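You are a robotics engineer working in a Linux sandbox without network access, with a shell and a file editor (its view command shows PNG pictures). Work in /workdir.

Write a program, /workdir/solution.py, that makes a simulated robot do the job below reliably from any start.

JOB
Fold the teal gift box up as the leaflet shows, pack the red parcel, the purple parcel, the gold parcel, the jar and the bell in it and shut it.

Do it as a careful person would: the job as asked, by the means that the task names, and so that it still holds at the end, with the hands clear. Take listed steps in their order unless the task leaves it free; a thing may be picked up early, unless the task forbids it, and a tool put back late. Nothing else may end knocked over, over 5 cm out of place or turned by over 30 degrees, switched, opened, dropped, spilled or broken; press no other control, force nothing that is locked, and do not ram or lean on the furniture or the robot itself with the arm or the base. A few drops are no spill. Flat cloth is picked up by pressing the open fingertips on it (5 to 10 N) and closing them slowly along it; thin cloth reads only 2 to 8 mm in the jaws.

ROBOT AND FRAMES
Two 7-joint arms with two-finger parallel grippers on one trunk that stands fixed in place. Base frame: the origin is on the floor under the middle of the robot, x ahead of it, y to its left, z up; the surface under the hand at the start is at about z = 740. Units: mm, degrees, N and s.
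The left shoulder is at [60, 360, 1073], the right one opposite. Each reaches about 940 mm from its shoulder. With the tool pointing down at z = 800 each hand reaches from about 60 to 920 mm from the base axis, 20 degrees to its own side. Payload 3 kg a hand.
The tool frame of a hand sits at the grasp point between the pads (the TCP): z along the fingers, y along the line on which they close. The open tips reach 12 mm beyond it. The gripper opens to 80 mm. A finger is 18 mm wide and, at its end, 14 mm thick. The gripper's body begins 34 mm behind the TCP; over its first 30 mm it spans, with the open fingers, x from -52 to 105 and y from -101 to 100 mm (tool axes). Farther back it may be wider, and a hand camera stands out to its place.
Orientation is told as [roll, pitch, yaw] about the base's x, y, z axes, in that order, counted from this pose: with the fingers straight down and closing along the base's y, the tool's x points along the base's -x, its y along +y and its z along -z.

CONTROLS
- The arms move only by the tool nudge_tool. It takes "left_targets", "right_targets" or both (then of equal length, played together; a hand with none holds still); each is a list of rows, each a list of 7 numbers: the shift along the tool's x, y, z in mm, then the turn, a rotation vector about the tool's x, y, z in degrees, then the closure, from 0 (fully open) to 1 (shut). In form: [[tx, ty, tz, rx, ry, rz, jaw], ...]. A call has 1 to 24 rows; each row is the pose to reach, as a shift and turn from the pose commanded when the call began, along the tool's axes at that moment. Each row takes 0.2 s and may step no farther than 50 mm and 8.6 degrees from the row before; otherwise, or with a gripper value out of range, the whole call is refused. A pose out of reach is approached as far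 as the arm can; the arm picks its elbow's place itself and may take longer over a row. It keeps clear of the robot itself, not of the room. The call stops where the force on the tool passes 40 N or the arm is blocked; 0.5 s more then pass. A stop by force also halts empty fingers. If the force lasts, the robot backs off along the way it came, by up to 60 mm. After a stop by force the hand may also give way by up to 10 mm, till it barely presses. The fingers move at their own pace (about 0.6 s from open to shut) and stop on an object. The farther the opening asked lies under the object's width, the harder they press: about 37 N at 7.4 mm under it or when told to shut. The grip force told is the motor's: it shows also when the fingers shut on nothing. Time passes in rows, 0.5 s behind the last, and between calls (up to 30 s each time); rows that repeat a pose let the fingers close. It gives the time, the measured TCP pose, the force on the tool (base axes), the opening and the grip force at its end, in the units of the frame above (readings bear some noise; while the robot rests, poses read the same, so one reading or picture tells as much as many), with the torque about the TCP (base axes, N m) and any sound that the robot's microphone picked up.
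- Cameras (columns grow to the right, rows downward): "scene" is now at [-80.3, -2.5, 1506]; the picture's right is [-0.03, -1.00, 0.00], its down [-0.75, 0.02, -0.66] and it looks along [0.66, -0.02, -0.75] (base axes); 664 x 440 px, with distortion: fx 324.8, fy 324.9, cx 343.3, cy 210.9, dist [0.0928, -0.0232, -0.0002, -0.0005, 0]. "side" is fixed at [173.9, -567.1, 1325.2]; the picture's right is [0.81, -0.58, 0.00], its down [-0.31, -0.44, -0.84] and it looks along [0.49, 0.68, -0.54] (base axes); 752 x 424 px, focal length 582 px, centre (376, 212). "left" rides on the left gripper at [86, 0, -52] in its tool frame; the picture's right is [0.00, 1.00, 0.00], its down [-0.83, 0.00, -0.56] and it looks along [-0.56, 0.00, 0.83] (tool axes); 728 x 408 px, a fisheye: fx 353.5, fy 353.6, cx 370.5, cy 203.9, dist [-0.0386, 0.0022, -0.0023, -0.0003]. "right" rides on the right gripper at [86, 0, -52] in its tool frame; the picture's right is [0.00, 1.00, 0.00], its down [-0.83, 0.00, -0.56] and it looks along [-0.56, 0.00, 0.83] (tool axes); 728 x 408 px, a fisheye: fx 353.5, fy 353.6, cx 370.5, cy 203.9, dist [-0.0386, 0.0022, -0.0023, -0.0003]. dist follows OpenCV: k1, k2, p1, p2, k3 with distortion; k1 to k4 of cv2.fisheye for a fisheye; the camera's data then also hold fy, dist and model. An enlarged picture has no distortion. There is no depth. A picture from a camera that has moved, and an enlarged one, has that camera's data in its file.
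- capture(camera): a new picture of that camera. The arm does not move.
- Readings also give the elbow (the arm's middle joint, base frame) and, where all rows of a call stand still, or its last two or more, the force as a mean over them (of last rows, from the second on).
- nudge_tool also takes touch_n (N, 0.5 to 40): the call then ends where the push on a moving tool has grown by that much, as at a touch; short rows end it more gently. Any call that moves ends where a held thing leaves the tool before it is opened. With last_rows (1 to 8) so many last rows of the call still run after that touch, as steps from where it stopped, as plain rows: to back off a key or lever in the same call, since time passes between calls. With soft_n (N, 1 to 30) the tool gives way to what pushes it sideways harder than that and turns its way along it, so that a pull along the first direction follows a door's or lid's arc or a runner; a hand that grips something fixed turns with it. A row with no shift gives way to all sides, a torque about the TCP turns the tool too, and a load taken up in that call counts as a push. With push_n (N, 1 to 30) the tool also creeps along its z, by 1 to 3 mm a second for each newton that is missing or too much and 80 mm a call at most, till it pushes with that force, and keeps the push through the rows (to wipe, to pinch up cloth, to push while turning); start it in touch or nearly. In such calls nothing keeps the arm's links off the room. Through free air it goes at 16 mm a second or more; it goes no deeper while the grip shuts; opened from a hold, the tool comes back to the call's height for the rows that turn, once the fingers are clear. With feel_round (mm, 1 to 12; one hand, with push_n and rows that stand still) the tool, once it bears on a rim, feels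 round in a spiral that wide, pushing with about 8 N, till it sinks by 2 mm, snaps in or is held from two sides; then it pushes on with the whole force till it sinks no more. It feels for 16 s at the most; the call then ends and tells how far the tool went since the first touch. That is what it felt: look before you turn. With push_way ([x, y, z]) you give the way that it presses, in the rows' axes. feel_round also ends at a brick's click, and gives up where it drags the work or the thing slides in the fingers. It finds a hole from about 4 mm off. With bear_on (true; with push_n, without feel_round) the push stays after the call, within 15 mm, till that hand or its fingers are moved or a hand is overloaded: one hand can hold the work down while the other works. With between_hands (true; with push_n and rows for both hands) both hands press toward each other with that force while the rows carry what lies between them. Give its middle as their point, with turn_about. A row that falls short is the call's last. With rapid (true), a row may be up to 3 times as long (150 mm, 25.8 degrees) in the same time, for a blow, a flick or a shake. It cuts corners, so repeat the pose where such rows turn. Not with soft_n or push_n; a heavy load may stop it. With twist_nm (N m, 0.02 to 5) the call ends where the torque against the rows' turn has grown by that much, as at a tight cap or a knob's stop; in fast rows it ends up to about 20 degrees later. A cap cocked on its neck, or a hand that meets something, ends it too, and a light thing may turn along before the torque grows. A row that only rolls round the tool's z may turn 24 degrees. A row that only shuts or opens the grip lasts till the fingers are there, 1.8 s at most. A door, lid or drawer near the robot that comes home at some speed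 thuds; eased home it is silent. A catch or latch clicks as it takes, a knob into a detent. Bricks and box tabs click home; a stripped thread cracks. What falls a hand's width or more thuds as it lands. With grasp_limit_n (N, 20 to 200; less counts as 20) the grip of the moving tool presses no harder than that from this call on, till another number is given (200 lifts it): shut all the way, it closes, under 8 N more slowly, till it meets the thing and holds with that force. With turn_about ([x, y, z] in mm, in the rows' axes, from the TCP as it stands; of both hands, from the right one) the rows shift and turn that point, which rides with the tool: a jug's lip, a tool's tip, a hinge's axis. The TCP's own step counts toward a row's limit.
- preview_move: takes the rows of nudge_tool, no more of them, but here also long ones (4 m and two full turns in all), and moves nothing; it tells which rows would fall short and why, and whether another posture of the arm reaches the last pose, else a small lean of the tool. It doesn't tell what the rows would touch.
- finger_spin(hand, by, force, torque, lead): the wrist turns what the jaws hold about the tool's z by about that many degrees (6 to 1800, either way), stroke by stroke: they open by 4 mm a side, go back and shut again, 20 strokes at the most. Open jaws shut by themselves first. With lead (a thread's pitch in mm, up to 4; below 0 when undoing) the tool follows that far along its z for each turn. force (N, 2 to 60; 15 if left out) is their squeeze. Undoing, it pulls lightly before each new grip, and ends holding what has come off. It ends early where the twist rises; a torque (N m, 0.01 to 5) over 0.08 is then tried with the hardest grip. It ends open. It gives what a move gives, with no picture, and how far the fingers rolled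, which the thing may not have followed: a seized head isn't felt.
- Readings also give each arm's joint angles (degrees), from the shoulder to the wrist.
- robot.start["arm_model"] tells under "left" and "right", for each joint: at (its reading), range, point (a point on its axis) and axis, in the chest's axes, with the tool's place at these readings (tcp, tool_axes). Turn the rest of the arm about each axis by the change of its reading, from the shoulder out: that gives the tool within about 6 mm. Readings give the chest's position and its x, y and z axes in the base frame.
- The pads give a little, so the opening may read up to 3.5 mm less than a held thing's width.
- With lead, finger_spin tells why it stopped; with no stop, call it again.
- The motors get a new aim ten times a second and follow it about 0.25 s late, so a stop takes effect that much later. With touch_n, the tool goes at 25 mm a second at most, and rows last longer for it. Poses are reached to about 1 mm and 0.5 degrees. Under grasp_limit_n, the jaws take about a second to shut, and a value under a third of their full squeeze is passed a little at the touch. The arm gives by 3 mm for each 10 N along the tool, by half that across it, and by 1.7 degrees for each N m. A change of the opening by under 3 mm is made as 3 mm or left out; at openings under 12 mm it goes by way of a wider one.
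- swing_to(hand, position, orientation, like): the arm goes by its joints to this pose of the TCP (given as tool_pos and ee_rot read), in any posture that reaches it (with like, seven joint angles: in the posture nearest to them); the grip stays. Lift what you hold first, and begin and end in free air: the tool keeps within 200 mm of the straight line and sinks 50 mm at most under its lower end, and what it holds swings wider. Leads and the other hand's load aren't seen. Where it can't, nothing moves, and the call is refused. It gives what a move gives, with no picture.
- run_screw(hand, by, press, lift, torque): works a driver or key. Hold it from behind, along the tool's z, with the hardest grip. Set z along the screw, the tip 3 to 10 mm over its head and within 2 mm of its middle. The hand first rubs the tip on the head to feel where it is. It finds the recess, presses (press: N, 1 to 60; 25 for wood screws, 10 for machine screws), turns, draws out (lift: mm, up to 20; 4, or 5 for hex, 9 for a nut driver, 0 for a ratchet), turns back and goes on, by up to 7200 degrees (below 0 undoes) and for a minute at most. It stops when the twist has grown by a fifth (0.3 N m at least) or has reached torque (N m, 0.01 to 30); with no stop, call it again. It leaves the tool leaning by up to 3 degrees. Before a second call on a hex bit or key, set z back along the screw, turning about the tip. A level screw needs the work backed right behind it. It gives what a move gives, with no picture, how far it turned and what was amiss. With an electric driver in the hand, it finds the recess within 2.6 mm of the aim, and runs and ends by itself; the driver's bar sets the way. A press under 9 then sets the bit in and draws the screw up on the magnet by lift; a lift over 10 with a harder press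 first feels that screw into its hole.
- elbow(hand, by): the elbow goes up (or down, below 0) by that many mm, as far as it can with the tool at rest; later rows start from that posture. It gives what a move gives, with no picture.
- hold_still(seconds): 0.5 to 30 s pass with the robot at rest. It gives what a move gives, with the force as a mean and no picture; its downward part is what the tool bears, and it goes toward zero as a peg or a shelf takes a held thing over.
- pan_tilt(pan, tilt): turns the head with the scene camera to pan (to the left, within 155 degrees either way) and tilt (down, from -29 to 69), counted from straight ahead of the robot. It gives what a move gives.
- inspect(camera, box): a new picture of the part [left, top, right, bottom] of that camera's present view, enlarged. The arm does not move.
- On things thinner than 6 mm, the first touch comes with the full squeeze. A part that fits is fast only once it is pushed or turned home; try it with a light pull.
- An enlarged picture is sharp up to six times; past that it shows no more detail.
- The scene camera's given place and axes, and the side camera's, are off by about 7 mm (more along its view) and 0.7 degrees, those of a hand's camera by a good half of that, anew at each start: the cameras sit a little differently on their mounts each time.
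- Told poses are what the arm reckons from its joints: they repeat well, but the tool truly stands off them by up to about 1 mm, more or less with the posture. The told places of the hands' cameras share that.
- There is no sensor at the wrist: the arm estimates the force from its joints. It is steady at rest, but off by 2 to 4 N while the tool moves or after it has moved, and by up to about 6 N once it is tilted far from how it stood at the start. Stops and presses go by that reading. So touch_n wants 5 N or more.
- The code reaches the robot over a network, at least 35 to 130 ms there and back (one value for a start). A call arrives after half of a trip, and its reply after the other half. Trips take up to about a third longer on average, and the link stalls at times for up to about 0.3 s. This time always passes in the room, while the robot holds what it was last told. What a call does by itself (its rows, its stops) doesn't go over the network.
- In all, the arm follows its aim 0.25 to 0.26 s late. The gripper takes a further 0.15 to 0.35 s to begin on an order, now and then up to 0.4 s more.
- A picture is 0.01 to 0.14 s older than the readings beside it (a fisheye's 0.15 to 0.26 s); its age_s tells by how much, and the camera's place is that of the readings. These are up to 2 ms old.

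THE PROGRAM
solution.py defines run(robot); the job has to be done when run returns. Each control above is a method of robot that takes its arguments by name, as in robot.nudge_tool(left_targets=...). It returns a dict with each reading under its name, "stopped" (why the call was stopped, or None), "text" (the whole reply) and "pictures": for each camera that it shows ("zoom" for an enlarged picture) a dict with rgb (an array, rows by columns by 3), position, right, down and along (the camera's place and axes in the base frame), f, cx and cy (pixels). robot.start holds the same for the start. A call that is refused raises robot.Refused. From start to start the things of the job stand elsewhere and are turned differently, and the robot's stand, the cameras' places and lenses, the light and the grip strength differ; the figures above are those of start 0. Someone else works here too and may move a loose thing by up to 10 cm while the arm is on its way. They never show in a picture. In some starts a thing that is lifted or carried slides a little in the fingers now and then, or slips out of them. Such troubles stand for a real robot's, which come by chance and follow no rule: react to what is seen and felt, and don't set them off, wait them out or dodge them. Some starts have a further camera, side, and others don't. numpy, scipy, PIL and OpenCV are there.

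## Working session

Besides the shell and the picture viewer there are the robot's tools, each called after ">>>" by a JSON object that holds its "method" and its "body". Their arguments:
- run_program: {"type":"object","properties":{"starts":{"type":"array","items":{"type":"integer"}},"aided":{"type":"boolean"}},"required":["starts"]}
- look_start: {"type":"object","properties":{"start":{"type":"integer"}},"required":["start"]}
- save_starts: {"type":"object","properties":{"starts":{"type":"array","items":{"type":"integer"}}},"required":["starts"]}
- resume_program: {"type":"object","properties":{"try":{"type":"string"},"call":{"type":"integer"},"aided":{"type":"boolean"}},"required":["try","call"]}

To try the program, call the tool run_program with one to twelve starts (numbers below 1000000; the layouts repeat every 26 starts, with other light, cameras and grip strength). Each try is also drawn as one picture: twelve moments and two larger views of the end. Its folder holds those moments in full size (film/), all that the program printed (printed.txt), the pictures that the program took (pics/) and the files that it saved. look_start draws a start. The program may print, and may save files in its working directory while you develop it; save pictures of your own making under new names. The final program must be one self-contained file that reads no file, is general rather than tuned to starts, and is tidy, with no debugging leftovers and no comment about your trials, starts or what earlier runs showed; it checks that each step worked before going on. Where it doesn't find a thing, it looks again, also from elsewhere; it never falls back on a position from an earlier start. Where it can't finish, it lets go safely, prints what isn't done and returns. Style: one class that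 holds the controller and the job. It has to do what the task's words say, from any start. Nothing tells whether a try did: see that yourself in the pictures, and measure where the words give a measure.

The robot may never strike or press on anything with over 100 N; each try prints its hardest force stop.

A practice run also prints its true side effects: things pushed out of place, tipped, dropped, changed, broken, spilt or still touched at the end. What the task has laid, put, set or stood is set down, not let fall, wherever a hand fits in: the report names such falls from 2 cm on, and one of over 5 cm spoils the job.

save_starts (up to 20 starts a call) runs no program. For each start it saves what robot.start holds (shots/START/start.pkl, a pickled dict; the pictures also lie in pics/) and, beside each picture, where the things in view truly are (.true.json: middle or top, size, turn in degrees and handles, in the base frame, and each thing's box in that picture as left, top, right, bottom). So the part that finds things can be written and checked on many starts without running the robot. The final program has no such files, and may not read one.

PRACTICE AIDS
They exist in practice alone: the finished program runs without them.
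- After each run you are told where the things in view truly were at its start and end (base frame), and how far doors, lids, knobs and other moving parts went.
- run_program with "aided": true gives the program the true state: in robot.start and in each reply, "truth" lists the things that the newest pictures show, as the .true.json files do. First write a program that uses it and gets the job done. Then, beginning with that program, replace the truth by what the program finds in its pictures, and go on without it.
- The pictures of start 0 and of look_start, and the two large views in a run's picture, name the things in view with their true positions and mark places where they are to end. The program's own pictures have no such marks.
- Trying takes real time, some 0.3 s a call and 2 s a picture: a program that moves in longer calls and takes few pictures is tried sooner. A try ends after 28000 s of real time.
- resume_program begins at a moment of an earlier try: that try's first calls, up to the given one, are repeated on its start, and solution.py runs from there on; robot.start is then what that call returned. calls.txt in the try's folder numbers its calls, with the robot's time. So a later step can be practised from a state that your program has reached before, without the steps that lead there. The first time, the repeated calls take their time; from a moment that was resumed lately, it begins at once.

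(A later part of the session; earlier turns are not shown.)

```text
truly, at the end (base frame, mm): teal gift box middle [631.0, 213.0, 741.0], turned -91.0 degrees; red parcel middle [640.0, 289.0, 760.0], turned 179.0 degrees; teal gift box inside top [632.0, 213.0, 743.0], turned -91.0 degrees; purple parcel middle [635.0, 239.0, 760.0], turned -1.0 degrees; gold parcel middle [636.0, 140.0, 760.0], turned 179.0 degrees; jar middle [610.0, 191.0, 759.0], turned -173.0 degrees; bell middle [663.0, 190.0, 760.0], turned -42.0 degrees; rattle middle [623.0, 665.0, 780.0], turned -90.0 degrees; red wheel with axle middle [668.0, -470.0, 768.0], turned -69.0 degrees; teal gift box left front ear middle [561.0, 307.0, 763.0], turned to 89.6 degrees (shut 90.0, open 0.0); teal gift box left side middle [633.0, 334.0, 764.0], turned to 91.1 degrees (shut 90.0, open 0.0); teal gift box left lid wing middle [637.0, 331.0, 769.0], turned to 87.9 degrees (shut 90.0, open 0.0); yellow seat middle [653.0, -345.0, 751.0], turned 3.0 degrees; red wheel with axle middle [748.0, -470.0, 768.0], turned -69.0 degrees; silver parcel middle [623.0, 780.0, 757.0], turned -88.0 degrees; teal gift box wall top middle [559.0, 214.0, 787.0], turned to 82.0 degrees (shut 90.0, open 0.0)
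truly, parts that move: teal gift box left back ear turns from 90 (shut) to 0 (open) degrees: 0 at the start, -72.4 to 160.8 on the way, 89.4 at the end; teal gift box left side turns from 90 (shut) to 0 (open) degrees: 0 at the start, 0 to 158.8 on the way, 91.1 at the end; teal gift box back wall turns from 90 (shut) to 0 (open) degrees: -0 at the start, -1.6 to 90.5 on the way, 87.2 at the end; teal gift box left lid wing turns from 90 (shut) to 0 (open) degrees: 0 at the start, -0.5 to 92.5 on the way, 87.9 at the end; teal gift box lid turns from 90 (shut) to 0 (open) degrees: 0 at the start, -0.2 to 93.3 on the way, 93.3 at the end; teal gift box left front ear turns from 90 (shut) to 0 (open) degrees: -0 at the start, -72.4 to 161.4 on the way, 89.6 at the end; teal gift box front wall turns from 90 (shut) to 0 (open) degrees: -0 at the start, -0.1 to 91.1 on the way, 89.4 at the end; teal gift box wall top turns from 90 (shut) to 0 (open) degrees: -0 at the start, -0 to 99.2 on the way, 82 at the end
rock: the side's edge is not between the fingers
rock: the side's edge is not between the fingers
rock: the side's edge has slipped off the finger
Done.

start 3142: the program ran to its end; ended at 768 s after 495 calls; force stops 0; side effects: none; picture: runs/120_start3142/film.png
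truly, at the start (base frame, mm): teal gift box middle [624.0, 137.0, 741.0], turned 13.0 degrees; red parcel middle [517.0, -176.0, 757.0], turned -88.0 degrees; teal gift box inside top [624.0, 139.0, 743.0], turned 13.0 degrees; purple parcel middle [592.0, -138.0, 757.0], turned -88.0 degrees; gold parcel middle [789.0, -227.0, 757.0], turned 17.0 degrees; jar middle [443.0, -189.0, 756.0], turned -75.0 degrees; bell middle [695.0, -138.0, 757.0], turned 152.0 degrees; red saddle middle [598.0, -395.0, 760.0], turned -5.0 degrees; teal gift box back wall middle [601.0, 232.0, 741.0], turned to -0.0 degrees (shut 90.0, open 0.0); teal gift box left back ear middle [462.0, 197.0, 741.0], turned to 0.0 degrees (shut 90.0, open 0.0); yellow seat middle [503.0, -395.0, 751.0], turned 3.0 degrees; teal gift box left lid wing middle [449.0, 292.0, 741.0], turned to 0.0 degrees (shut 90.0, open 0.0); teal gift box lid middle [580.0, 321.0, 741.0], turned to 0.0 degrees (shut 90.0, open 0.0); teal gift box left side middle [484.0, 104.0, 741.0], turned to 0.0 degrees (shut 90.0, open 0.0); red wheel with axle middle [518.0, -520.0, 768.0], turned -69.0 degrees; red wheel with axle middle [598.0, -520.0, 768.0], turned -69.0 degrees
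truly, at the end (base frame, mm): teal gift box middle [485.0, 164.0, 741.0], turned -91.0 degrees; red parcel middle [490.0, 244.0, 760.0], turned 179.0 degrees; teal gift box inside top [487.0, 164.0, 743.0], turned -91.0 degrees; purple parcel middle [489.0, 194.0, 760.0], turned 179.0 degrees; jar middle [463.0, 142.0, 759.0], turned -48.0 degrees; bell middle [515.0, 142.0, 760.0], turned -178.0 degrees; rattle middle [473.0, 615.0, 780.0], turned -90.0 degrees; red wheel with axle middle [518.0, -520.0, 768.0], turned -69.0 degrees; red wheel with axle middle [598.0, -520.0, 768.0], turned -69.0 degrees; yellow seat middle [503.0, -395.0, 751.0], turned 3.0 degrees; red saddle middle [598.0, -395.0, 760.0], turned -5.0 degrees; wooden elephant middle [714.0, -501.0, 791.0], turned -86.0 degrees; silver parcel middle [473.0, 730.0, 757.0], turned -88.0 degrees; hamper tray middle [653.0, 690.0, 755.0], turned -90.0 degrees; teal gift box left side middle [487.0, 285.0, 764.0], turned to 90.0 degrees (shut 90.0, open 0.0); teal gift box left lid wing middle [491.0, 281.0, 768.0], turned to 87.6 degrees (shut 90.0, open 0.0)
truly, parts that move: teal gift box back wall turns from 90 (shut) to 0 (open) degrees: -0 at the start, -1.4 to 90.6 on the way, 87.3 at the end; teal gift box left back ear turns from 90 (shut) to 0 (open) degrees: 0 at the start, -71.7 to 162 on the way, 89.4 at the end; teal gift box left lid wing turns from 90 (shut) to 0 (open) degrees: 0 at the start, 0 to 94 on the way, 87.6 at the end; teal gift box lid turns from 90 (shut) to 0 (open) degrees: 0 at the start, -0.1 to 94.1 on the way, 94.1 at the end; teal gift box left side turns from 90 (shut) to 0 (open) degrees: 0 at the start, 0 to 158.6 on the way, 90 at the end; teal gift box lid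 flap turns from 90 (shut) to 0 (open) degrees: 0 at the start, -2.2 to 114.8 on the way, 85.5 at the end; teal gift box right back ear turns from 90 (shut) to 0 (open) degrees: 0 at the start, -75.2 to 159.9 on the way, 89.4 at the end; teal gift box right side turns from 90 (shut) to 0 (open) degrees: 0 at the start, 0 to 159.7 on the way, 91.2 at the end
Done.

start 3143: the program ran to its end; ended at 888 s after 562 calls; force stops 1, the hardest at 40 N; side effects: none; picture: runs/120_start3143/film.png
truly, at the start (base frame, mm): teal gift box middle [633.0, 214.0, 741.0], turned 22.0 degrees; red parcel middle [582.0, -161.0, 757.0], turned -3.0 degrees; teal gift box inside top [632.0, 216.0, 743.0], turned 22.0 degrees; purple parcel middle [603.0, -67.0, 757.0], turned -1.0 degrees; gold parcel middle [734.0, -91.0, 757.0], turned -175.0 degrees; jar middle [815.0, -199.0, 756.0], turned 161.0 degrees; bell middle [481.0, -179.0, 757.0], turned -146.0 degrees; teal gift box left side middle [499.0, 160.0, 741.0], turned to 0.0 degrees (shut 90.0, open 0.0); teal gift box left back ear middle [463.0, 249.0, 741.0], turned to 0.0 degrees (shut 90.0, open 0.0); yellow seat middle [503.0, -345.0, 751.0], turned 3.0 degrees; red saddle middle [598.0, -345.0, 760.0], turned -5.0 degrees; teal gift box left front ear middle [537.0, 68.0, 741.0], turned to -0.0 degrees (shut 90.0, open 0.0); teal gift box left lid wing middle [436.0, 341.0, 741.0], turned to 0.0 degrees (shut 90.0, open 0.0); teal gift box back wall middle [596.0, 304.0, 741.0], turned to -0.0 degrees (shut 90.0, open 0.0); teal gift box front wall middle [669.0, 125.0, 741.0], turned to -0.0 degrees (shut 90.0, open 0.0); red wheel with axle middle [518.0, -470.0, 768.0], turned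 -69.0 degrees
truly, at the end (base frame, mm): teal gift box middle [484.0, 234.0, 741.0], turned -90.0 degrees; red parcel middle [487.0, 313.0, 760.0], turned 0.0 degrees; teal gift box inside top [485.0, 234.0, 743.0], turned -90.0 degrees; purple parcel middle [484.0, 263.0, 760.0], turned 0.0 degrees; gold parcel middle [488.0, 162.0, 760.0], turned -179.0 degrees; jar middle [464.0, 212.0, 759.0], turned -164.0 degrees; bell middle [515.0, 213.0, 760.0], turned -119.0 degrees; rattle middle [473.0, 665.0, 780.0], turned -90.0 degrees; red wheel with axle middle [518.0, -470.0, 768.0], turned -69.0 degrees; red wheel with axle middle [598.0, -470.0, 768.0], turned -69.0 degrees; teal gift box left lid wing middle [488.0, 352.0, 768.0], turned to 87.6 degrees (shut 90.0, open 0.0); teal gift box left side middle [484.0, 356.0, 764.0], turned to 89.9 degrees (shut 90.0, open 0.0); yellow seat middle [503.0, -345.0, 751.0], turned 3.0 degrees; wooden elephant middle [714.0, -452.0, 791.0], turned -86.0 degrees; teal gift box left back ear middle [555.0, 330.0, 764.0], turned to 89.4 degrees (shut 90.0, open 0.0); teal gift box left front ear middle [413.0, 327.0, 764.0], turned to 89.6 degrees (shut 90.0, open 0.0)
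truly, parts that move: teal gift box left side turns from 90 (shut) to 0 (open) degrees: 0 at the start, 0 to 159 on the way, 89.9 at the end; teal gift box left back ear turns from 90 (shut) to 0 (open) degrees: 0 at the start, -73.1 to 160.4 on the way, 89.4 at the end; teal gift box left front ear turns from 90 (shut) to 0 (open) degrees: -0 at the start, -73.1 to 157.8 on the way, 89.6 at the end; teal gift box left lid wing turns from 90 (shut) to 0 (open) degrees: 0 at the start, -0.2 to 93.5 on the way, 87.6 at the end; teal gift box back wall turns from 90 (shut) to 0 (open) degrees: -0 at the start, -1.4 to 90.5 on the way, 87.2 at the end; teal gift box front wall turns from 90 (shut) to 0 (open) degrees: -0 at the start, -0 to 91 on the way, 89.4 at the end; teal gift box lid flap turns from 90 (shut) to 0 (open) degrees: 0 at the start, -2.8 to 116.2 on the way, 85.9 at the end; teal gift box lid turns from 90 (shut) to 0 (open) degrees: 0 at the start, -0.1 to 93.7 on the way, 93.7 at the end
rock: stopped in row 8 (left hand): the force on the tool passed its limit at 40 N (the readings are from after the stop); the commanded pose is now the measured one
rock: the side's edge has slipped off the finger
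pack_presents: stopped in row 4 (right hand): the held thing left the tool; the commanded pose is now the measured one
pack_presents: the jar has been moved
pack_presents: stopped in row 3 (right hand): the held thing left the tool; the commanded pose is now the measured one
Done.

start 3144: the program ran to its end; ended at 759 s after 482 calls; force stops 0; side effects: none; picture: runs/120_start3144/film.png
truly, at the start (base frame, mm): teal gift box middle [567.0, 182.0, 741.0], turned 1.0 degrees; red parcel middle [500.0, -109.0, 757.0], turned 17.0 degrees; teal gift box inside top [567.0, 184.0, 743.0], turned 1.0 degrees; purple parcel middle [672.0, -56.0, 757.0], turned -176.0 degrees; gold parcel middle [770.0, -175.0, 757.0], turned -176.0 degrees; jar middle [616.0, -144.0, 756.0], turned 100.0 degrees; bell middle [605.0, -213.0, 757.0], turned -113.0 degrees; yellow seat middle [503.0, -345.0, 751.0], turned 3.0 degrees; red saddle middle [598.0, -345.0, 760.0], turned -5.0 degrees; teal gift box back wall middle [565.0, 279.0, 741.0], turned to -0.0 degrees (shut 90.0, open 0.0); red wheel with axle middle [518.0, -470.0, 768.0], turned -69.0 degrees; teal gift box lid middle [564.0, 370.0, 741.0], turned to 0.0 degrees (shut 90.0, open 0.0); teal gift box right back ear middle [709.0, 281.0, 741.0], turned to 0.0 degrees (shut 90.0, open 0.0); teal gift box right lid wing middle [698.0, 375.0, 741.0], turned to 0.0 degrees (shut 90.0, open 0.0); red wheel with axle middle [598.0, -470.0, 768.0], turned -69.0 degrees; teal gift box right side middle [711.0, 185.0, 741.0], turned to 0.0 degrees (shut 90.0, open 0.0)
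truly, at the end (base frame, mm): teal gift box middle [482.0, 254.0, 741.0], turned -91.0 degrees; red parcel middle [489.0, 331.0, 760.0], turned -1.0 degrees; teal gift box inside top [483.0, 254.0, 743.0], turned -91.0 degrees; purple parcel middle [486.0, 281.0, 760.0], turned 179.0 degrees; gold parcel middle [486.0, 182.0, 760.0], turned 179.0 degrees; jar middle [459.0, 229.0, 759.0], turned 128.0 degrees; bell middle [511.0, 230.0, 760.0], turned -78.0 degrees; rattle middle [473.0, 665.0, 780.0], turned -90.0 degrees; red wheel with axle middle [518.0, -470.0, 768.0], turned -69.0 degrees; red wheel with axle middle [598.0, -470.0, 768.0], turned -69.0 degrees; teal gift box left lid wing middle [489.0, 371.0, 767.0], turned to 87.8 degrees (shut 90.0, open 0.0); teal gift box left side middle [484.0, 375.0, 764.0], turned to 90.8 degrees (shut 90.0, open 0.0); teal gift box left front ear middle [413.0, 348.0, 764.0], turned to 89.6 degrees (shut 90.0, open 0.0); teal gift box left back ear middle [555.0, 348.0, 764.0], turned to 89.4 degrees (shut 90.0, open 0.0); wooden elephant middle [714.0, -452.0, 791.0], turned -86.0 degrees; yellow seat middle [503.0, -345.0, 751.0], turned 3.0 degrees
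truly, parts that move: teal gift box back wall turns from 90 (shut) to 0 (open) degrees: -0 at the start, -1.4 to 90.5 on the way, 87.3 at the end; teal gift box lid turns from 90 (shut) to 0 (open) degrees: 0 at the start, -0.1 to 94.8 on the way, 94.8 at the end; teal gift box right back ear turns from 90 (shut) to 0 (open) degrees: 0 at the start, -73.7 to 159.7 on the way, 89.4 at the end; teal gift box right lid wing turns from 90 (shut) to 0 (open) degrees: 0 at the start, -0.1 to 101.2 on the way, 87.8 at the end; teal gift box right side turns from 90 (shut) to 0 (open) degrees: 0 at the start, 0 to 159.2 on the way, 91.2 at the end; teal gift box lid flap turns from 90 (shut) to 0 (open) degrees: 0 at the start, -2.6 to 117 on the way, 84.8 at the end; teal gift box left lid wing turns from 90 (shut) to 0 (open) degrees: 0 at the start, -0.2 to 93.1 on the way, 87.8 at the end; teal gift box front wall turns from 90 (shut) to 0 (open) degrees: -0 at the start, -0 to 91.3 on the way, 89.4 at the end
Done.
```

```bash
cd /workdir; cmp solution.py final.py && cmp final.py /tmp/final_120.py && echo same; wc -l solution.py; ls runs | tail -15; ls runs/120_start3124
```

```text
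same
1766 solution.py
117_start3001
118_start3001
119_start3011
120_start3121
120_start3124
120_start3126
120_start3127
120_start3131
120_start3132
120_start3133
120_start3139
120_start3140
120_start3142
120_start3143
120_start3144
calls.txt
film
film.png
pics
printed.txt
solution.py
```

```bash
cd /workdir; cat src/j_pack.py; cat src/z_run.py
```

```text
    # ------------------------------------------------------------------ packing

    def region(self, centre=(0, 0), radius=np.inf):
        """The part of the table where a present may be, within a radius of a point."""
        return ((GRID[..., 0] > self.edge) & (GRID[..., 1] > self.table_end + 10)
                & (self.clearance(GRID, [*BOX, *PRESENTS]) > 10)
                & (np.linalg.norm(GRID[..., :2] - centre, axis=-1) < radius))

    def search_presents(self):
        """Note where the presents that are still to be packed show in a new overview."""
        self.overview = self.take('scene')
        for name in PRESENTS:
            if name not in self.packed:
                self.see_present(name, self.overview, self.region())

    def see_present(self, name, view, region):
        """Look for a present in a part of the table; tells how far it is from its noted place."""
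        place = self.search_present(name, view, region)
        if place is None:
            return np.inf
        noted = self.things.get(name, [place])[0]
        self.note_present(name, place)
        swing = abs((place[2] - noted[2] + 90) % 180 - 90) * ('parcel' in name)
        return np.hypot(np.linalg.norm(place[:2] - noted[:2]), swing)

    def note_box(self):
        """Note the open box and what it holds among the things that stand on the table."""
        def spot(u, v, yaw=0):
            return vec(*self.at(vec(u, v, 0), DOWN, 0)[0][:2], self.place[2] + yaw)

        for name, (middle, half) in BOX.items():
            self.things[name] = spot(*middle), vec(*half), 0
        for name, middle in self.packed.items():
            self.note_present(name, spot(*middle, 90))

    def seek(self, name):
        """Make sure that a present has a noted place; if need be, scan the table with a hand."""
        for y in (-100, 100, 300):
            if name not in self.things:
                hand = 1 if y < 200 else -1
                self.go(hand, *[(self.reachable(hand, vec(self.edge + 200, y, TABLE + 300)),
                                 tool(0, 15), 80)] * 2)
                self.see_present(name, self.take(HAND[hand]), self.region())
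                self.park(hand)
        check(name in self.things, f'the {name} is not found')

    def hover_present(self, hand, name):
        """Bring a hand over a present and measure it from there."""
        self.rise(hand, 150)
        for height in (150, 150, 260, 150):
            noted = self.things[name][0][:2]
            over = self.reachable(hand, vec(*noted, TABLE + height))
            self.go(hand, *[(over, tool(self.grasp_yaws(hand, name)[0]), 80)] * 2)
            off = self.see_present(name, self.take(HAND[hand]), self.region(noted, height + 20))
            if off < 30 and height < 200:
                return
        del self.things[name]
        check(False, f'the {name} is not where it was seen')

    def bearing(self, hand, name):
        way = self.things[name][0][:2] - SHOULDER[hand]
        return np.degrees(np.arctan2(way[1], way[0]))

    def grasp_yaws(self, hand, name):
        """The yaws at which a hand can take a present, the handiest first."""
        handy = self.bearing(hand, name) + 10 * hand
        if 'parcel' in name:
            return [handy + (self.things[name][0][2] - handy + 90) % 180 - 90]
        return [handy + hand * offset for offset in (30, 50, 10, 70, -10, 90, -30, -50, -70)]

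    @staticmethod
    def hand_points(position, axes, opening):
        fingers = [(x, side * (opening / 2 + out), z) for x in (-9, 0, 9) for side in (-1, 1)
                   for out, z in ((0, TIP), (7, TIP), (14.5, TIP), (16, -6), (26, -23))]
        return np.r_[fingers, HAND_BODY] @ axes.T + position

    def grasp_at(self, hand, name, yaw, shift, slack):
        """A grasp, shifted from the present's middle, and the lean that its reach calls for."""
        width, height, _ = PRESENTS[name][2]
        point = vec(*self.things[name][0][:2], TABLE + height) + shift * vec(cos(yaw), sin(yaw), 0)
        way = np.r_[point[:2] - SHOULDER[hand], 0]
        lean = max(np.linalg.norm(way) - VERTICAL_REACH, 0) / 2.9
        axes = turn(unit(np.cross(way, Z)), min(lean, 26)) @ tool(yaw)
        if 'parcel' in name:
            point[2] += abs(axes[2, :2]) @ (11, -6)
        return (point - TIP * axes[:, 2], axes, width + slack), lean

    def turning(self, hand, name, shift):
        """If the pads would meet a parcel aslant: a way for them to turn it along the arm first."""
        yaw, goal = self.grasp_yaws(hand, name)[0], self.bearing(hand, name)
        yaws = yaw, yaw, *np.linspace(yaw, goal + 13 * np.sign(goal - yaw), 6)
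        way = [self.grasp_at(hand, name, yaw, shift, 6)[0] for yaw in yaws]
        if 'parcel' not in name or abs(way[0][1][2, 1]) < sin(3.5):
            return []
        loose = self.grasp_at(hand, name, goal, shift, 16)[0]
        return [*way, loose, loose, loose, raised(loose, 50)]

    def plan_grasp(self, hand, name):
        """The grasp that keeps best clear of other things, and its shift from the present's middle.

        At the end of its reach the hand leans outward and takes a parcel by its nearer end.
        A grasp that has been tried in vain gives way to others.
        """
        def rate(yaw, shift, slack):
            waypoint, lean = self.grasp_at(hand, name, yaw, shift, slack)
            room = min(self.clearance(self.hand_points(*point), [name]).min()
                       for point in (waypoint, *self.turning(hand, name, shift)))
            tries = sum(np.linalg.norm(waypoint[0] - position) + 30 * abs(waypoint[1] - axes).max()
                        < 8 for position, axes, _ in self.grasps)
            cost = abs(shift) / 6 + 0.6 * lean + 3 * max(lean - 24, 0) + 4 * tries
            return min(room, 8) + slack / 5 - cost, waypoint, shift

        shifts = (0, -15, 15, -32) if 'parcel' in name else (0,)
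        return max((rate(yaw, shift, slack) for yaw in self.grasp_yaws(hand, name)
                    for shift in shifts for slack in (22, 16, 10)), key=lambda plan: plan[0])[1:]

    def check_hold(self, hand, name):
        check(abs(self.opening(hand) - PRESENTS[name][2][0] + 1) < 4 and self.squeeze(hand) > 2.5,
              f'the {name} is not in the grip')
        self.narrowest[name] = min(self.narrowest[name], self.opening(hand))

    def straddle(self, hand, name):
        """Bring the open jaws down round a present; tells their shift from its middle."""
        self.hover_present(hand, name)
        grasp, shift = self.plan_grasp(hand, name)
        self.grasps.append(grasp)
        noted = self.things[name][0]
        self.go(hand, raised(grasp, 70), *[raised(grasp, 52 - PRESENTS[name][2][1])] * 2)
        check(self.see_present(name, self.take(HAND[hand]), self.region(noted[:2], 60)) < 9,
              f'the {name} has been moved')
        self.note_present(name, noted)
        check(self.lower(hand, grasp) < 6, f'a finger has met something beside the {name}')
        return shift

    def pick(self, hand, name):
        """Close gently on a present and lift it over the box's walls; tells the grip's shift.

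        The parcels are frail: the pads must meet them flat, and the jaws close under the lowest
        force limit, only as far as suits the gripper's strength.
        """
        width, _, gentle = PRESENTS[name][2]
        for _ in range(3):
            shift = self.straddle(hand, name)
            way = self.turning(hand, name, shift)
            if not way:
                break
            self.go(hand, *way, swing=4)
            self.note_present(name, vec(*self.things[name][0][:2], self.bearing(hand, name)))
        check(not way, f'the {name} lies askew at the end of the reach')
        position, axes, _ = self.grasps[-1]
        gentle = min(gentle + (self.strength - 30) / 20, self.narrowest[name] - 1.8)
        held = position, axes, gentle + 12 * abs(axes[2, 1]) * ('parcel' in name)
        self.go(hand, *[(position, axes, width + 6)] * 2, grasp_limit_n=20)
        self.go(hand, held, held, held)
        self.check_hold(hand, name)
        self.go(hand, raised(held, 6), raised(held, 25), raised(held, CARRY), holding=True)
        self.check_hold(hand, name)
        return shift

    def fetch(self, name):
        """Pick a present up with the hand that reaches it; tells that hand and its grip's shift."""
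        self.seek(name)
        place = self.things[name][0]
        farthest = VERTICAL_REACH if place[1] > self.place[1] else 950
        hand = 1 if 310 < np.linalg.norm(place[:2] - SHOULDER[1]) < farthest else -1
        if hand < 0:
            self.park(1)
        return hand, self.pick(hand, name)

    def set_aside(self, name, hand, shift, zone, goal):
        """Set a held present on a free spot, out of the box's way and handy for the right hand."""
        position, axes, gentle = self.aim[hand]
        width = PRESENTS[name][2][0]
        yaw = self.tilt_and_yaw(hand, axes)[2]
        offset = vec(*shift * vec(cos(yaw), sin(yaw)) - TIP * axes[:2, 2],
                     self.grasps[-1][0][2] - TABLE)
        spots = GRID[::3, ::3].reshape(-1, 3)
        right, own = (beyond(np.linalg.norm(spots[:, :2] - SHOULDER[side], axis=1), 370, 750)
                      for side in (1, hand))
        free = (own == 0) & (spots[:, 0] > self.edge + 65) & (spots[:, 1] > self.table_end + 60)
        check(free.any(), f'there is no room for the {name}')
        spots, right = spots[free], right[free]
        self.note_present(name, vec(0, 0, yaw))
        taken = np.vstack([*self.laid_at(zone, [goal]),
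                           *self.laid_at(BLANK, np.linspace(self.place, goal, 4))])
        outline = np.r_[self.hand_points(offset, axes, width + 16),
                        self.body(name, (0, 0, yaw)) - TABLE * Z]
        room = np.minimum(self.gap(name, taken + TABLE * Z - spots[:, None]).min(1),
                          self.clearance(outline + spots[:, None], [name]).min(1))
        cost = 2 * right + np.linalg.norm(spots - position, axis=1) / 5 - 10 * np.minimum(room, 28)
        for _ in range(4):
            spot = spots[cost.argmin()]
            held = spot + offset, axes, gentle
            self.rise(hand, held[0][2] - TABLE + CARRY)
            self.go(hand, raised(held, CARRY), raised(held, 40), step=25, holding=True)
            if self.lower(hand, held) < 12:
                break
            cost += 1000 * (np.linalg.norm(spots - spot, axis=1) < 70)
        self.note_present(name, vec(*spot[:2], yaw))
        loose = *self.aim[hand][:2], width + 16
        self.go(hand, loose, loose, loose, raised(loose, 90))

    def put(self, name, shift):
        """Set the held present down in the box; a parcel first pushes its neighbours along.

        Tells whether the box was in its place and the present found room.
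        """
        _, _, (width, height, _), (down, push, u, v) = PRESENTS[name]
        gentle = self.aim[1][2]
        axes = tool(90 if 'parcel' in name else 180)

        def pose(u, up, opening=gentle, v=v + shift):
            return self.at(vec(u, v, height + 3 + up), axes, opening)

        while self.stretch(1, down, v, self.place) > VERTICAL_REACH + 5 and down < 0:
            down = push = u = down + 4
        if name == 'purple parcel':
            down = max(down, self.packed['red parcel'][0] + 68)
        self.go(1, pose(230, CARRY - 3, v=-10), pose(max(down, 40), CARRY - 3, v=-10), holding=True)
        if self.look() > 25:
            return False
        self.go(1, pose(down, CARRY - 3, v=-10), pose(down, CARRY - 9), holding=True)
        if self.look() > 9:
            return False
        over = self.lower(1, pose(down, 3))
        if over > 13:
            self.go(1, pose(down, CARRY - 3), holding=True)
            return False
        height += over + 3 * (over > 1)
        self.go(1, pose(down, 3), pose(push, 3), step=6, holding=True)
        self.go(1, pose(u, 3), pose(u, 0), pose(u, -0.5), step=12, holding=True)
        self.check_hold(1, name)
        free = u - 1.5 * np.sign(u) * (abs(u) > 50)
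        self.go(1, *[pose(free, up, width + 5) for up in (0, 0, 0, 20, 70)])
        for other, (other_u, other_v) in self.packed.items():
            if 'parcel' in name and other_u < down:
                apart = abs(list(PRESENTS).index(name) - list(PRESENTS).index(other))
                self.packed[other] = min(other_u, push - width * apart), other_v
        self.packed[name] = u, v
        return True

    def pack(self, name):
        """Take one present from wherever it lies to its place in the box."""
        for _ in range(3):
            hand, shift = self.fetch(name)
            if hand > 0 and self.aim[1][1][2, 2] < -cos(2):
                break
            self.set_aside(name, hand, shift, PACKING['zone'], self.place)
            if hand < 0:
                self.park(-1)
        else:
            check(False, f'the {name} stays out of reach')
        position, axes, gentle = self.aim[1]
        u, v, _ = (position - vec(*self.place[:2], 0)) @ turn(Z, self.place[2])
        if u < 255 and v > 80:
            beside = self.at(vec(255, v, 0), DOWN, 0)[0]
            self.go(1, (vec(*beside[:2], position[2]), axes, gentle), holding=True)
        if not self.put(name, shift):
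            self.note_box()
            self.set_aside(name, 1, shift, PACKING['zone'], self.place)
            check(False, f'the {name} has found no room in the box')
        self.note_box()
        inside = self.see_present(name, self.take('right'),
                                  self.region(self.things[name][0][:2], 40))
        self.go(1, self.at(vec(230, -10, 130), tool(120), 60))
        if inside > 25:
            del self.packed[name]
            check(False, f'the {name} is not seen in its place')

    def pack_presents(self):
        self.settle(PACKING)
        self.note_box()
        for name in PRESENTS:
            if name not in self.packed:
                self.pack(name)

    # ------------------------------------------------------------------ the job

    def prepare(self):
        self.calibrate()
        self.survey()

    def run(self):
        steps = [('find the blank', 4, self.prepare),
                 ('raise the left side', 3, self.lift_side, -1),
                 ('raise the right side', 3, self.lift_side, 1),
                 ('fold the right side and its ears', 4, self.fold_side, 1),
                 ('fold the left side and its ears', 4, self.fold_side, -1),
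                 ('fold and lock the front wall', 4, self.fold_front),
                 ('fold the back wall, flap and wings', 4, self.fold_lid),
                 ('pack the presents', 12, self.pack_presents),
                 ('shut the box', 6, self.shut)]
        while steps and any(self.attempt(*steps[0][2:]) for _ in range(steps[0][1])):
            steps.pop(0)
        self.attempt(self.park, *HAND)
        print('Not done: ' + '; '.join(step[0] for step in steps) if steps else 'Done.')


def run(robot):
    GiftBoxJob(robot).run()
```

View /workdir/runs/120_start3124/film.png

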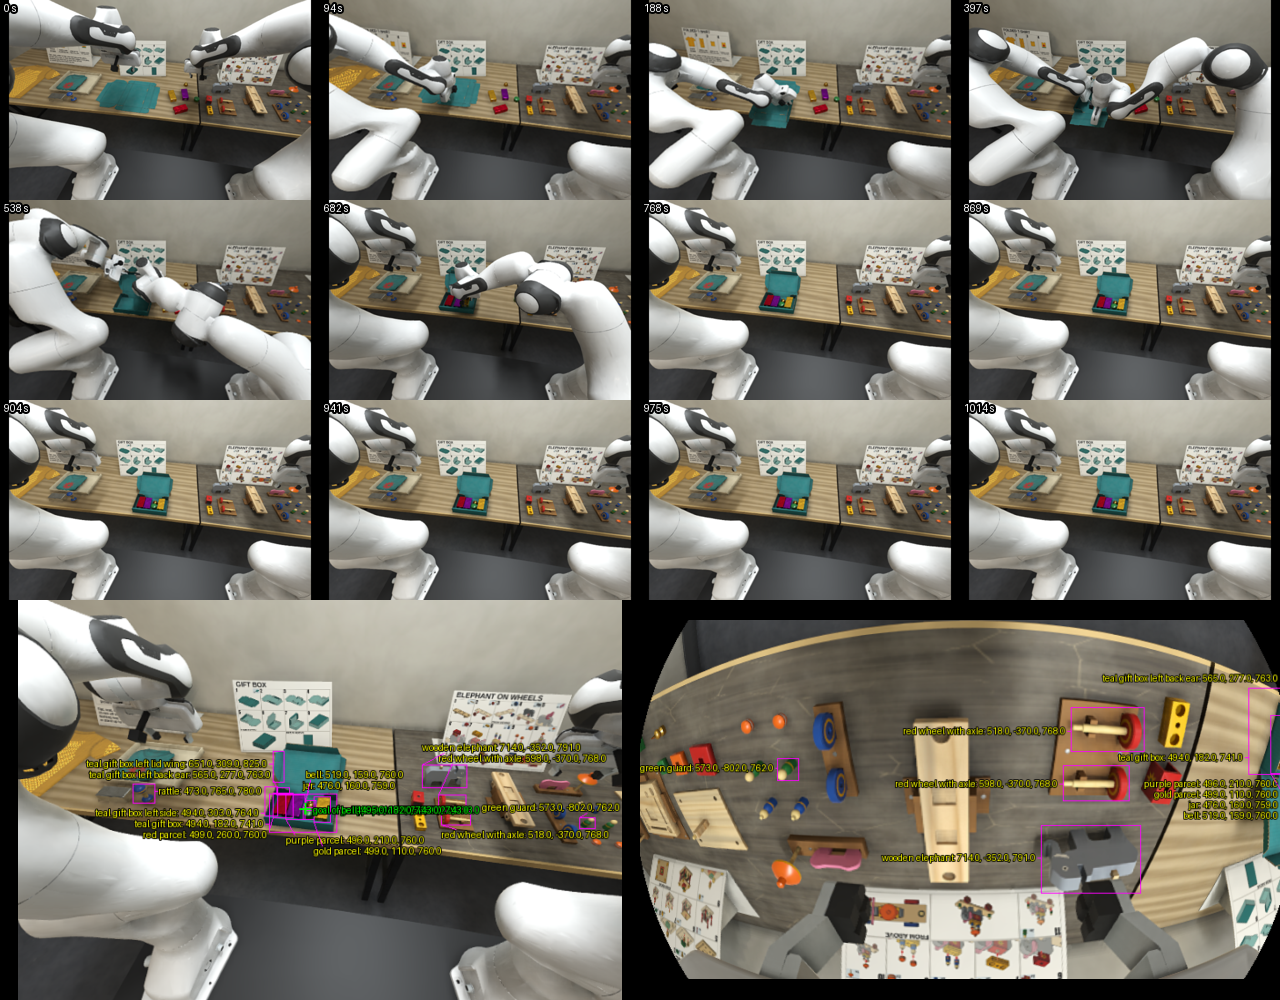

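```bash
cd /workdir; cat runs/120_start3124/printed.txt | cut -c1-250; wc -l runs/120_start3124/calls.txt; grep -n -i "left the tool\|slip\|held thing" runs/120_start3124/calls.txt | cut -c1-300; ls runs/120_start3124/pics | tail -70 | tr '\n' ' '
```

```text
prise: the side has slipped out
rock: the side's edge has slipped off the finger
prise: the side has slipped out
pack_presents: stopped in row 3 (right hand): the held thing left the tool; the commanded pose is now the measured one
pack_presents: the bell is not where it was seen
pack_presents: the bell has been moved
pack_presents: the bell has been moved
pack_presents: the bell has been moved
pack_presents: a finger has met something beside the bell
pack_presents: the bell has been moved
pack_presents: a finger has met something beside the bell
pack_presents: the bell has been moved
pack_presents: a finger has met something beside the bell
pack_presents: a finger has met something beside the bell
pack_presents: the bell has been moved
Not done: pack the presents; shut the box
670 runs/120_start3124/calls.txt
638_zoom.json 638_zoom.png 639_left.json 639_left.png 640_scene.json 640_scene.png 641_scene.json 641_scene.png 644_right.json 644_right.png 646_right.json 646_right.png 650_zoom.json 650_zoom.png 651_left.json 651_left.png 652_scene.json 652_scene.png 653_scene.json 653_scene.png 656_right.json 656_right.png 658_right.json 658_right.png 663_zoom.json 663_zoom.png 664_left.json 664_left.png 665_scene.json 665_scene.png 668_right.json 668_right.png 670_right.json 670_right.png 673_zoom.json 673_zoom.png 674_left.json 674_left.png 675_scene.json 675_scene.png 676_scene.json 676_scene.png 679_right.json 679_right.png 681_right.json 681_right.png 686_zoom.json 686_zoom.png 687_left.json 687_left.png 688_scene.json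 688_scene.png 689_scene.json 689_scene.png 692_right.json 692_right.png 694_right.json 694_right.png 700_zoom.json 700_zoom.png 701_left.json 701_left.png 702_scene.json 702_scene.png 703_scene.json 703_scene.png 706_right.json 706_right.png 708_right.json 708_right.png 
```

```bash
cd /workdir; cat src/a_head.py; cat src/b_init.py
```

```text
"""Fold the teal gift box, pack five presents into it and shut it.

Lengths are in mm and angles in degrees. The box frame has its origin on the table under the
middle of the box's base, u along the front wall, v toward the lid and z up. For the work the
blank is turned so that the lid points away from the robot; u then points to the robot's right.
A waypoint is (TCP position, tool axes, jaw opening) in the base frame.
"""
import re

import cv2
import numpy as np
from scipy.optimize import least_squares, minimize
from scipy.spatial.transform import Rotation

TABLE, TABLE_THICKNESS, LEAFLET_SLOPE = 740.0, 25.0, 0.35
TEAL = np.array([64.0, 143.0, 146.0])
CELL = 4
GRID = np.dstack(np.mgrid[100:1200:CELL, -600:900:CELL, TABLE:TABLE + 1][..., 0]).astype(float)
U, V, Z = np.eye(3)
DOWN = np.diag([-1.0, 1.0, -1.0])
HAND = {-1: 'left', 1: 'right'}
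SIDE = {-1: 'left side', 1: 'right side'}
END = {-1: 'front', 1: 'back'}
SHOULDER = {-1: np.array([60.0, 360.0]), 1: np.array([60.0, -360.0])}
PARKED = {-1: np.array([480.0, 540.0, 1050.0]), 1: np.array([480.0, -540.0, 1050.0])}
TIP, PAD, VERTICAL_REACH, SWIVEL, BATCH, CARRY, IN_THE_WAY = 12, 9, 785, 33, 21, 56, 13
HAND_BODY = [(x, y, z) for y in range(-100, 101, 25)
             for x, z in ((-19, -35), (19, -35), (-30, -100), (30, -100))]
HAND_BODY += [(x, y, z) for x in (-52, 108) for y in (-15, 15) for z in (-42, -80)]
FRONT_HOLD = -55, 82, 80, 8
CORNER_APPROACH = (45, 45), (10, 25), (6, 5), (6, 0)
# How back wall, lid, flap and wings may stand, from open to shut.
LID_STANCES = ((40, 0, 60, 52), (44, 34, 60, 52), (64, 44, 60, 54), (87, 72, 80, 88),
               (87, 93, 86, 88))

SIDE_U, SIDE_HEIGHT, EAR_V = 121.5, 44.5, 71.0
FRONT_V, BACK_V, LID_V, FLAP_V = -74.0, 74.2, 119.3, 257.5
WING_U, WING_WIDTH = 116.4, 34.5

# Each panel: its parent and its outline on the flat blank, anticlockwise, the crease first.
PANELS = {
    'base': (None, [(-121.5, -74), (121.5, -74), (121.5, 74.2), (-121.5, 74.2)]),
    'front wall': ('base', [(121.5, -74), (-121.5, -74), (-121.5, -119), (121.5, -119)]),
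    'wall top': ('front wall', [(118, -119), (-118, -119), (-118, -126), (118, -126)]),
    'inner wall': ('wall top', [(117.5, -126), (-117.5, -126), (-116, -168.5), (116, -168.5)]),
    'back wall': ('base', [(-121, 74.2), (121, 74.2), (121, 119.3), (-121, 119.3)]),
    'lid': ('back wall', [(-116.4, 119.3), (116.4, 119.3), (116.4, 257.5), (-116.4, 257.5)]),
    'flap': ('lid', [(-110.5, 257.5), (110.5, 257.5), (99.5, 294), (-99.5, 294)]),
    'right side': ('base', [(121.5, 71), (121.5, -71), (165.7, -71), (165.7, 71)]),
    'right front ear': ('right side', [(164.5, -71), (124, -71), (124, -128.5), (154, -128.5),
                                       (164.5, -108)]),
    'right back ear': ('right side', [(124, 71), (164.5, 71), (164.5, 105), (154, 124.5),
                                      (124, 124.5)]),
    'right wing': ('lid', [(116.4, 250.5), (116.4, 126), (126, 130.5), (136, 141), (145, 153),
                           (152.5, 167), (152.5, 236)]),
}
PANELS.update({name.replace('right', 'left'): (parent.replace('right', 'left'),
                                               [(-u, v) for u, v in ring[1::-1] + ring[:1:-1]])
               for name, (parent, ring) in PANELS.items() if 'right' in name})


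def check(condition, trouble):
    if not condition:
        raise RuntimeError(trouble)


def vec(*parts):
    return np.array(parts, float)


def sin(angle):
    return np.sin(np.radians(angle))


def cos(angle):
    return np.cos(np.radians(angle))


def unit(vectors):
    return vectors / np.linalg.norm(vectors, axis=-1, keepdims=True)


def turn(axis, angle):
    return Rotation.from_rotvec(np.radians(angle) * np.asarray(axis, float)).as_matrix()


def tool(yaw, lean=0):
    """Tool axes: fingers down, leant about the jaws' line (below 0: camera down), then yawed."""
    return turn(Z, yaw) @ turn(V, lean) @ DOWN


def solid(*rings):
    """Points round a body of revolution, from (radius, height) pairs."""
    return np.array([(r * cos(a), r * sin(a), z) for r, z in rings for a in range(0, 360, 20)])


def raised(waypoint, by):
    return (waypoint[0] + by * Z, *waypoint[1:])


def patch(half_width, near, far, height):
    """Points that cover a level rectangle of the box frame."""
    return np.array([(u, v, height) for u in np.linspace(-half_width, half_width, 15)
                     for v in np.linspace(near, far, int((far - near) / 30) + 2)])


def beyond(value, low, high):
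    """How far a value lies outside a range."""
    return abs(value - np.clip(value, low, high))


# Where the box should lie for each stage: the room that it and the hands need, how far in from
# the table's edge, the best x and y, and for points (hand, u, v) how far from that shoulder.
BLANK = np.r_[patch(152, -170, 245, 0), patch(105, 270, 296, 0)]
SIDING = {1: dict(zone=np.r_[BLANK, patch(252, -115, 135, 20)], depth=(60, 135), ideal=(490, 190),
                  reach={(1, 0, 0): (0, 795), (1, 204, -95): (290, 950),
                         (-1, -62, 16): (345, 950)}),
          -1: dict(zone=np.r_[BLANK, patch(202, -115, 115, 20) - 50 * U],
                   depth=(60, 135), ideal=(490, 190), yaws=(-90, -120),
                   reach={(1, 0, 0): (0, 795), (-1, -204, -95): (280, 950),
                          (1, 62, 16): (395, 950)})}
FRONTING = dict(zone=np.r_[BLANK, patch(200, -115, 115, 30)], depth=(60, 135), ideal=(490, 190),
                reach={(1, 0, 0): (0, 810), (1, 90, -150): (415, 950), (-1, -117, 60): (325, 950)})
LIDDING = dict(zone=np.r_[patch(135, -90, 296, 0), patch(245, 100, 290, 30)],
               depth=(45, 260), ideal=(490, 180),
               reach={(1, 0, 200): (0, 910), (-1, -400, 200): (0, 762)})
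PACKING = dict(zone=np.r_[patch(155, -80, 100, 0), patch(215, 100, 250, 30),
                          patch(120, 200, 290, 170)],
               depth=(80, 260), ideal=(490, 150), reach={(1, 0, 6): (0, 780)})
SHUTTING = dict(zone=np.r_[patch(170, -130, 130, 0), patch(120, 200, 290, 150)],
                depth=(70, 260), ideal=(490, 190),
                reach={(1, 0, 0): (0, 815), (-1, 15, 85): (0, 675), (-1, -150, 10): (320, 950),
                       (-1, -50, -100): (285, 950)})
# The open box as blocks that a hand keeps clear of: their middles (u, v) and half sizes.
BOX = {'left wall': ((-121.5, 0), (3, 76, 47)), 'right wall': ((121.5, 0), (3, 76, 47)),
       'front wall': ((0, -71), (123, 5, 47)), 'back wall': ((0, 85), (123, 15, 47)),
       'lid': ((0, 165), (142, 65, 165))}
PARCEL = np.array([(x, y, z) for x in (-49, -24, 0, 24, 49) for y in (-23.5, 0, 23.5)
                   for z in (5, 33)])
# Each present: its shape; its hue, hue range and least saturation; its width where it is held,
# the fingertips' height there and the opening that holds it gently; in the box, the u
# where it comes down, the u to which it pushes, and its final u and v.
PRESENTS = {
    'red parcel': (PARCEL, (0, 22, 0.55), (50, 19, 46), (-72, -72, -72, 6)),
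    'purple parcel': (PARCEL, (300, 38, 0.45), (50, 19, 46), (-4, -10, -4, 6)),
    'gold parcel': (PARCEL, (41, 18, 0.56), (50, 19, 46), (65, 35.5, 73, 6)),
    'jar': (solid((18, 2), (19.5, 30), (18, 33)), (108, 48, 0.22), (41, 17, 37), (22, 22, 22, -19)),
    'bell': (solid((19, 2), (18, 9), (14, 19), (4, 33)), (38, 18, 0.55), (12, 26, 3),
             (22, 22, 22, 30)),
}


class GiftBoxJob:
    """Sees the box and the presents, moves the two arms and does the job."""

    def __init__(self, robot):
        self.robot = robot
        self.state = robot.start
        self.arms = {hand: robot.start['arm_model'][name] for hand, name in HAND.items()}
        self.aim = {hand: self.measured(hand) for hand in HAND}
        self.place = vec(0, 0, 0)
        self.angle = dict.fromkeys(PANELS, 0.0)
        self.support = {}
        self.things = {}
        self.packed = {}
        self.grasps = []
        self.narrowest = dict.fromkeys(PRESENTS, np.inf)
        self.strength = 20
        self.floor = dict.fromkeys(HAND, 1.0)
        self.overview = self.edge = self.table_end = None
        self.clicks = 0
        self.mount = {camera: np.zeros(6) for camera in ('scene', 'left', 'right')}
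        self.tint = dict.fromkeys(self.mount, np.ones(3))
        self.outline = {name: np.array([(u, v, 0) for u, v in ring], float)
                        for name, (_, ring) in PANELS.items()}
        self.rim = self.sample_rim()
```

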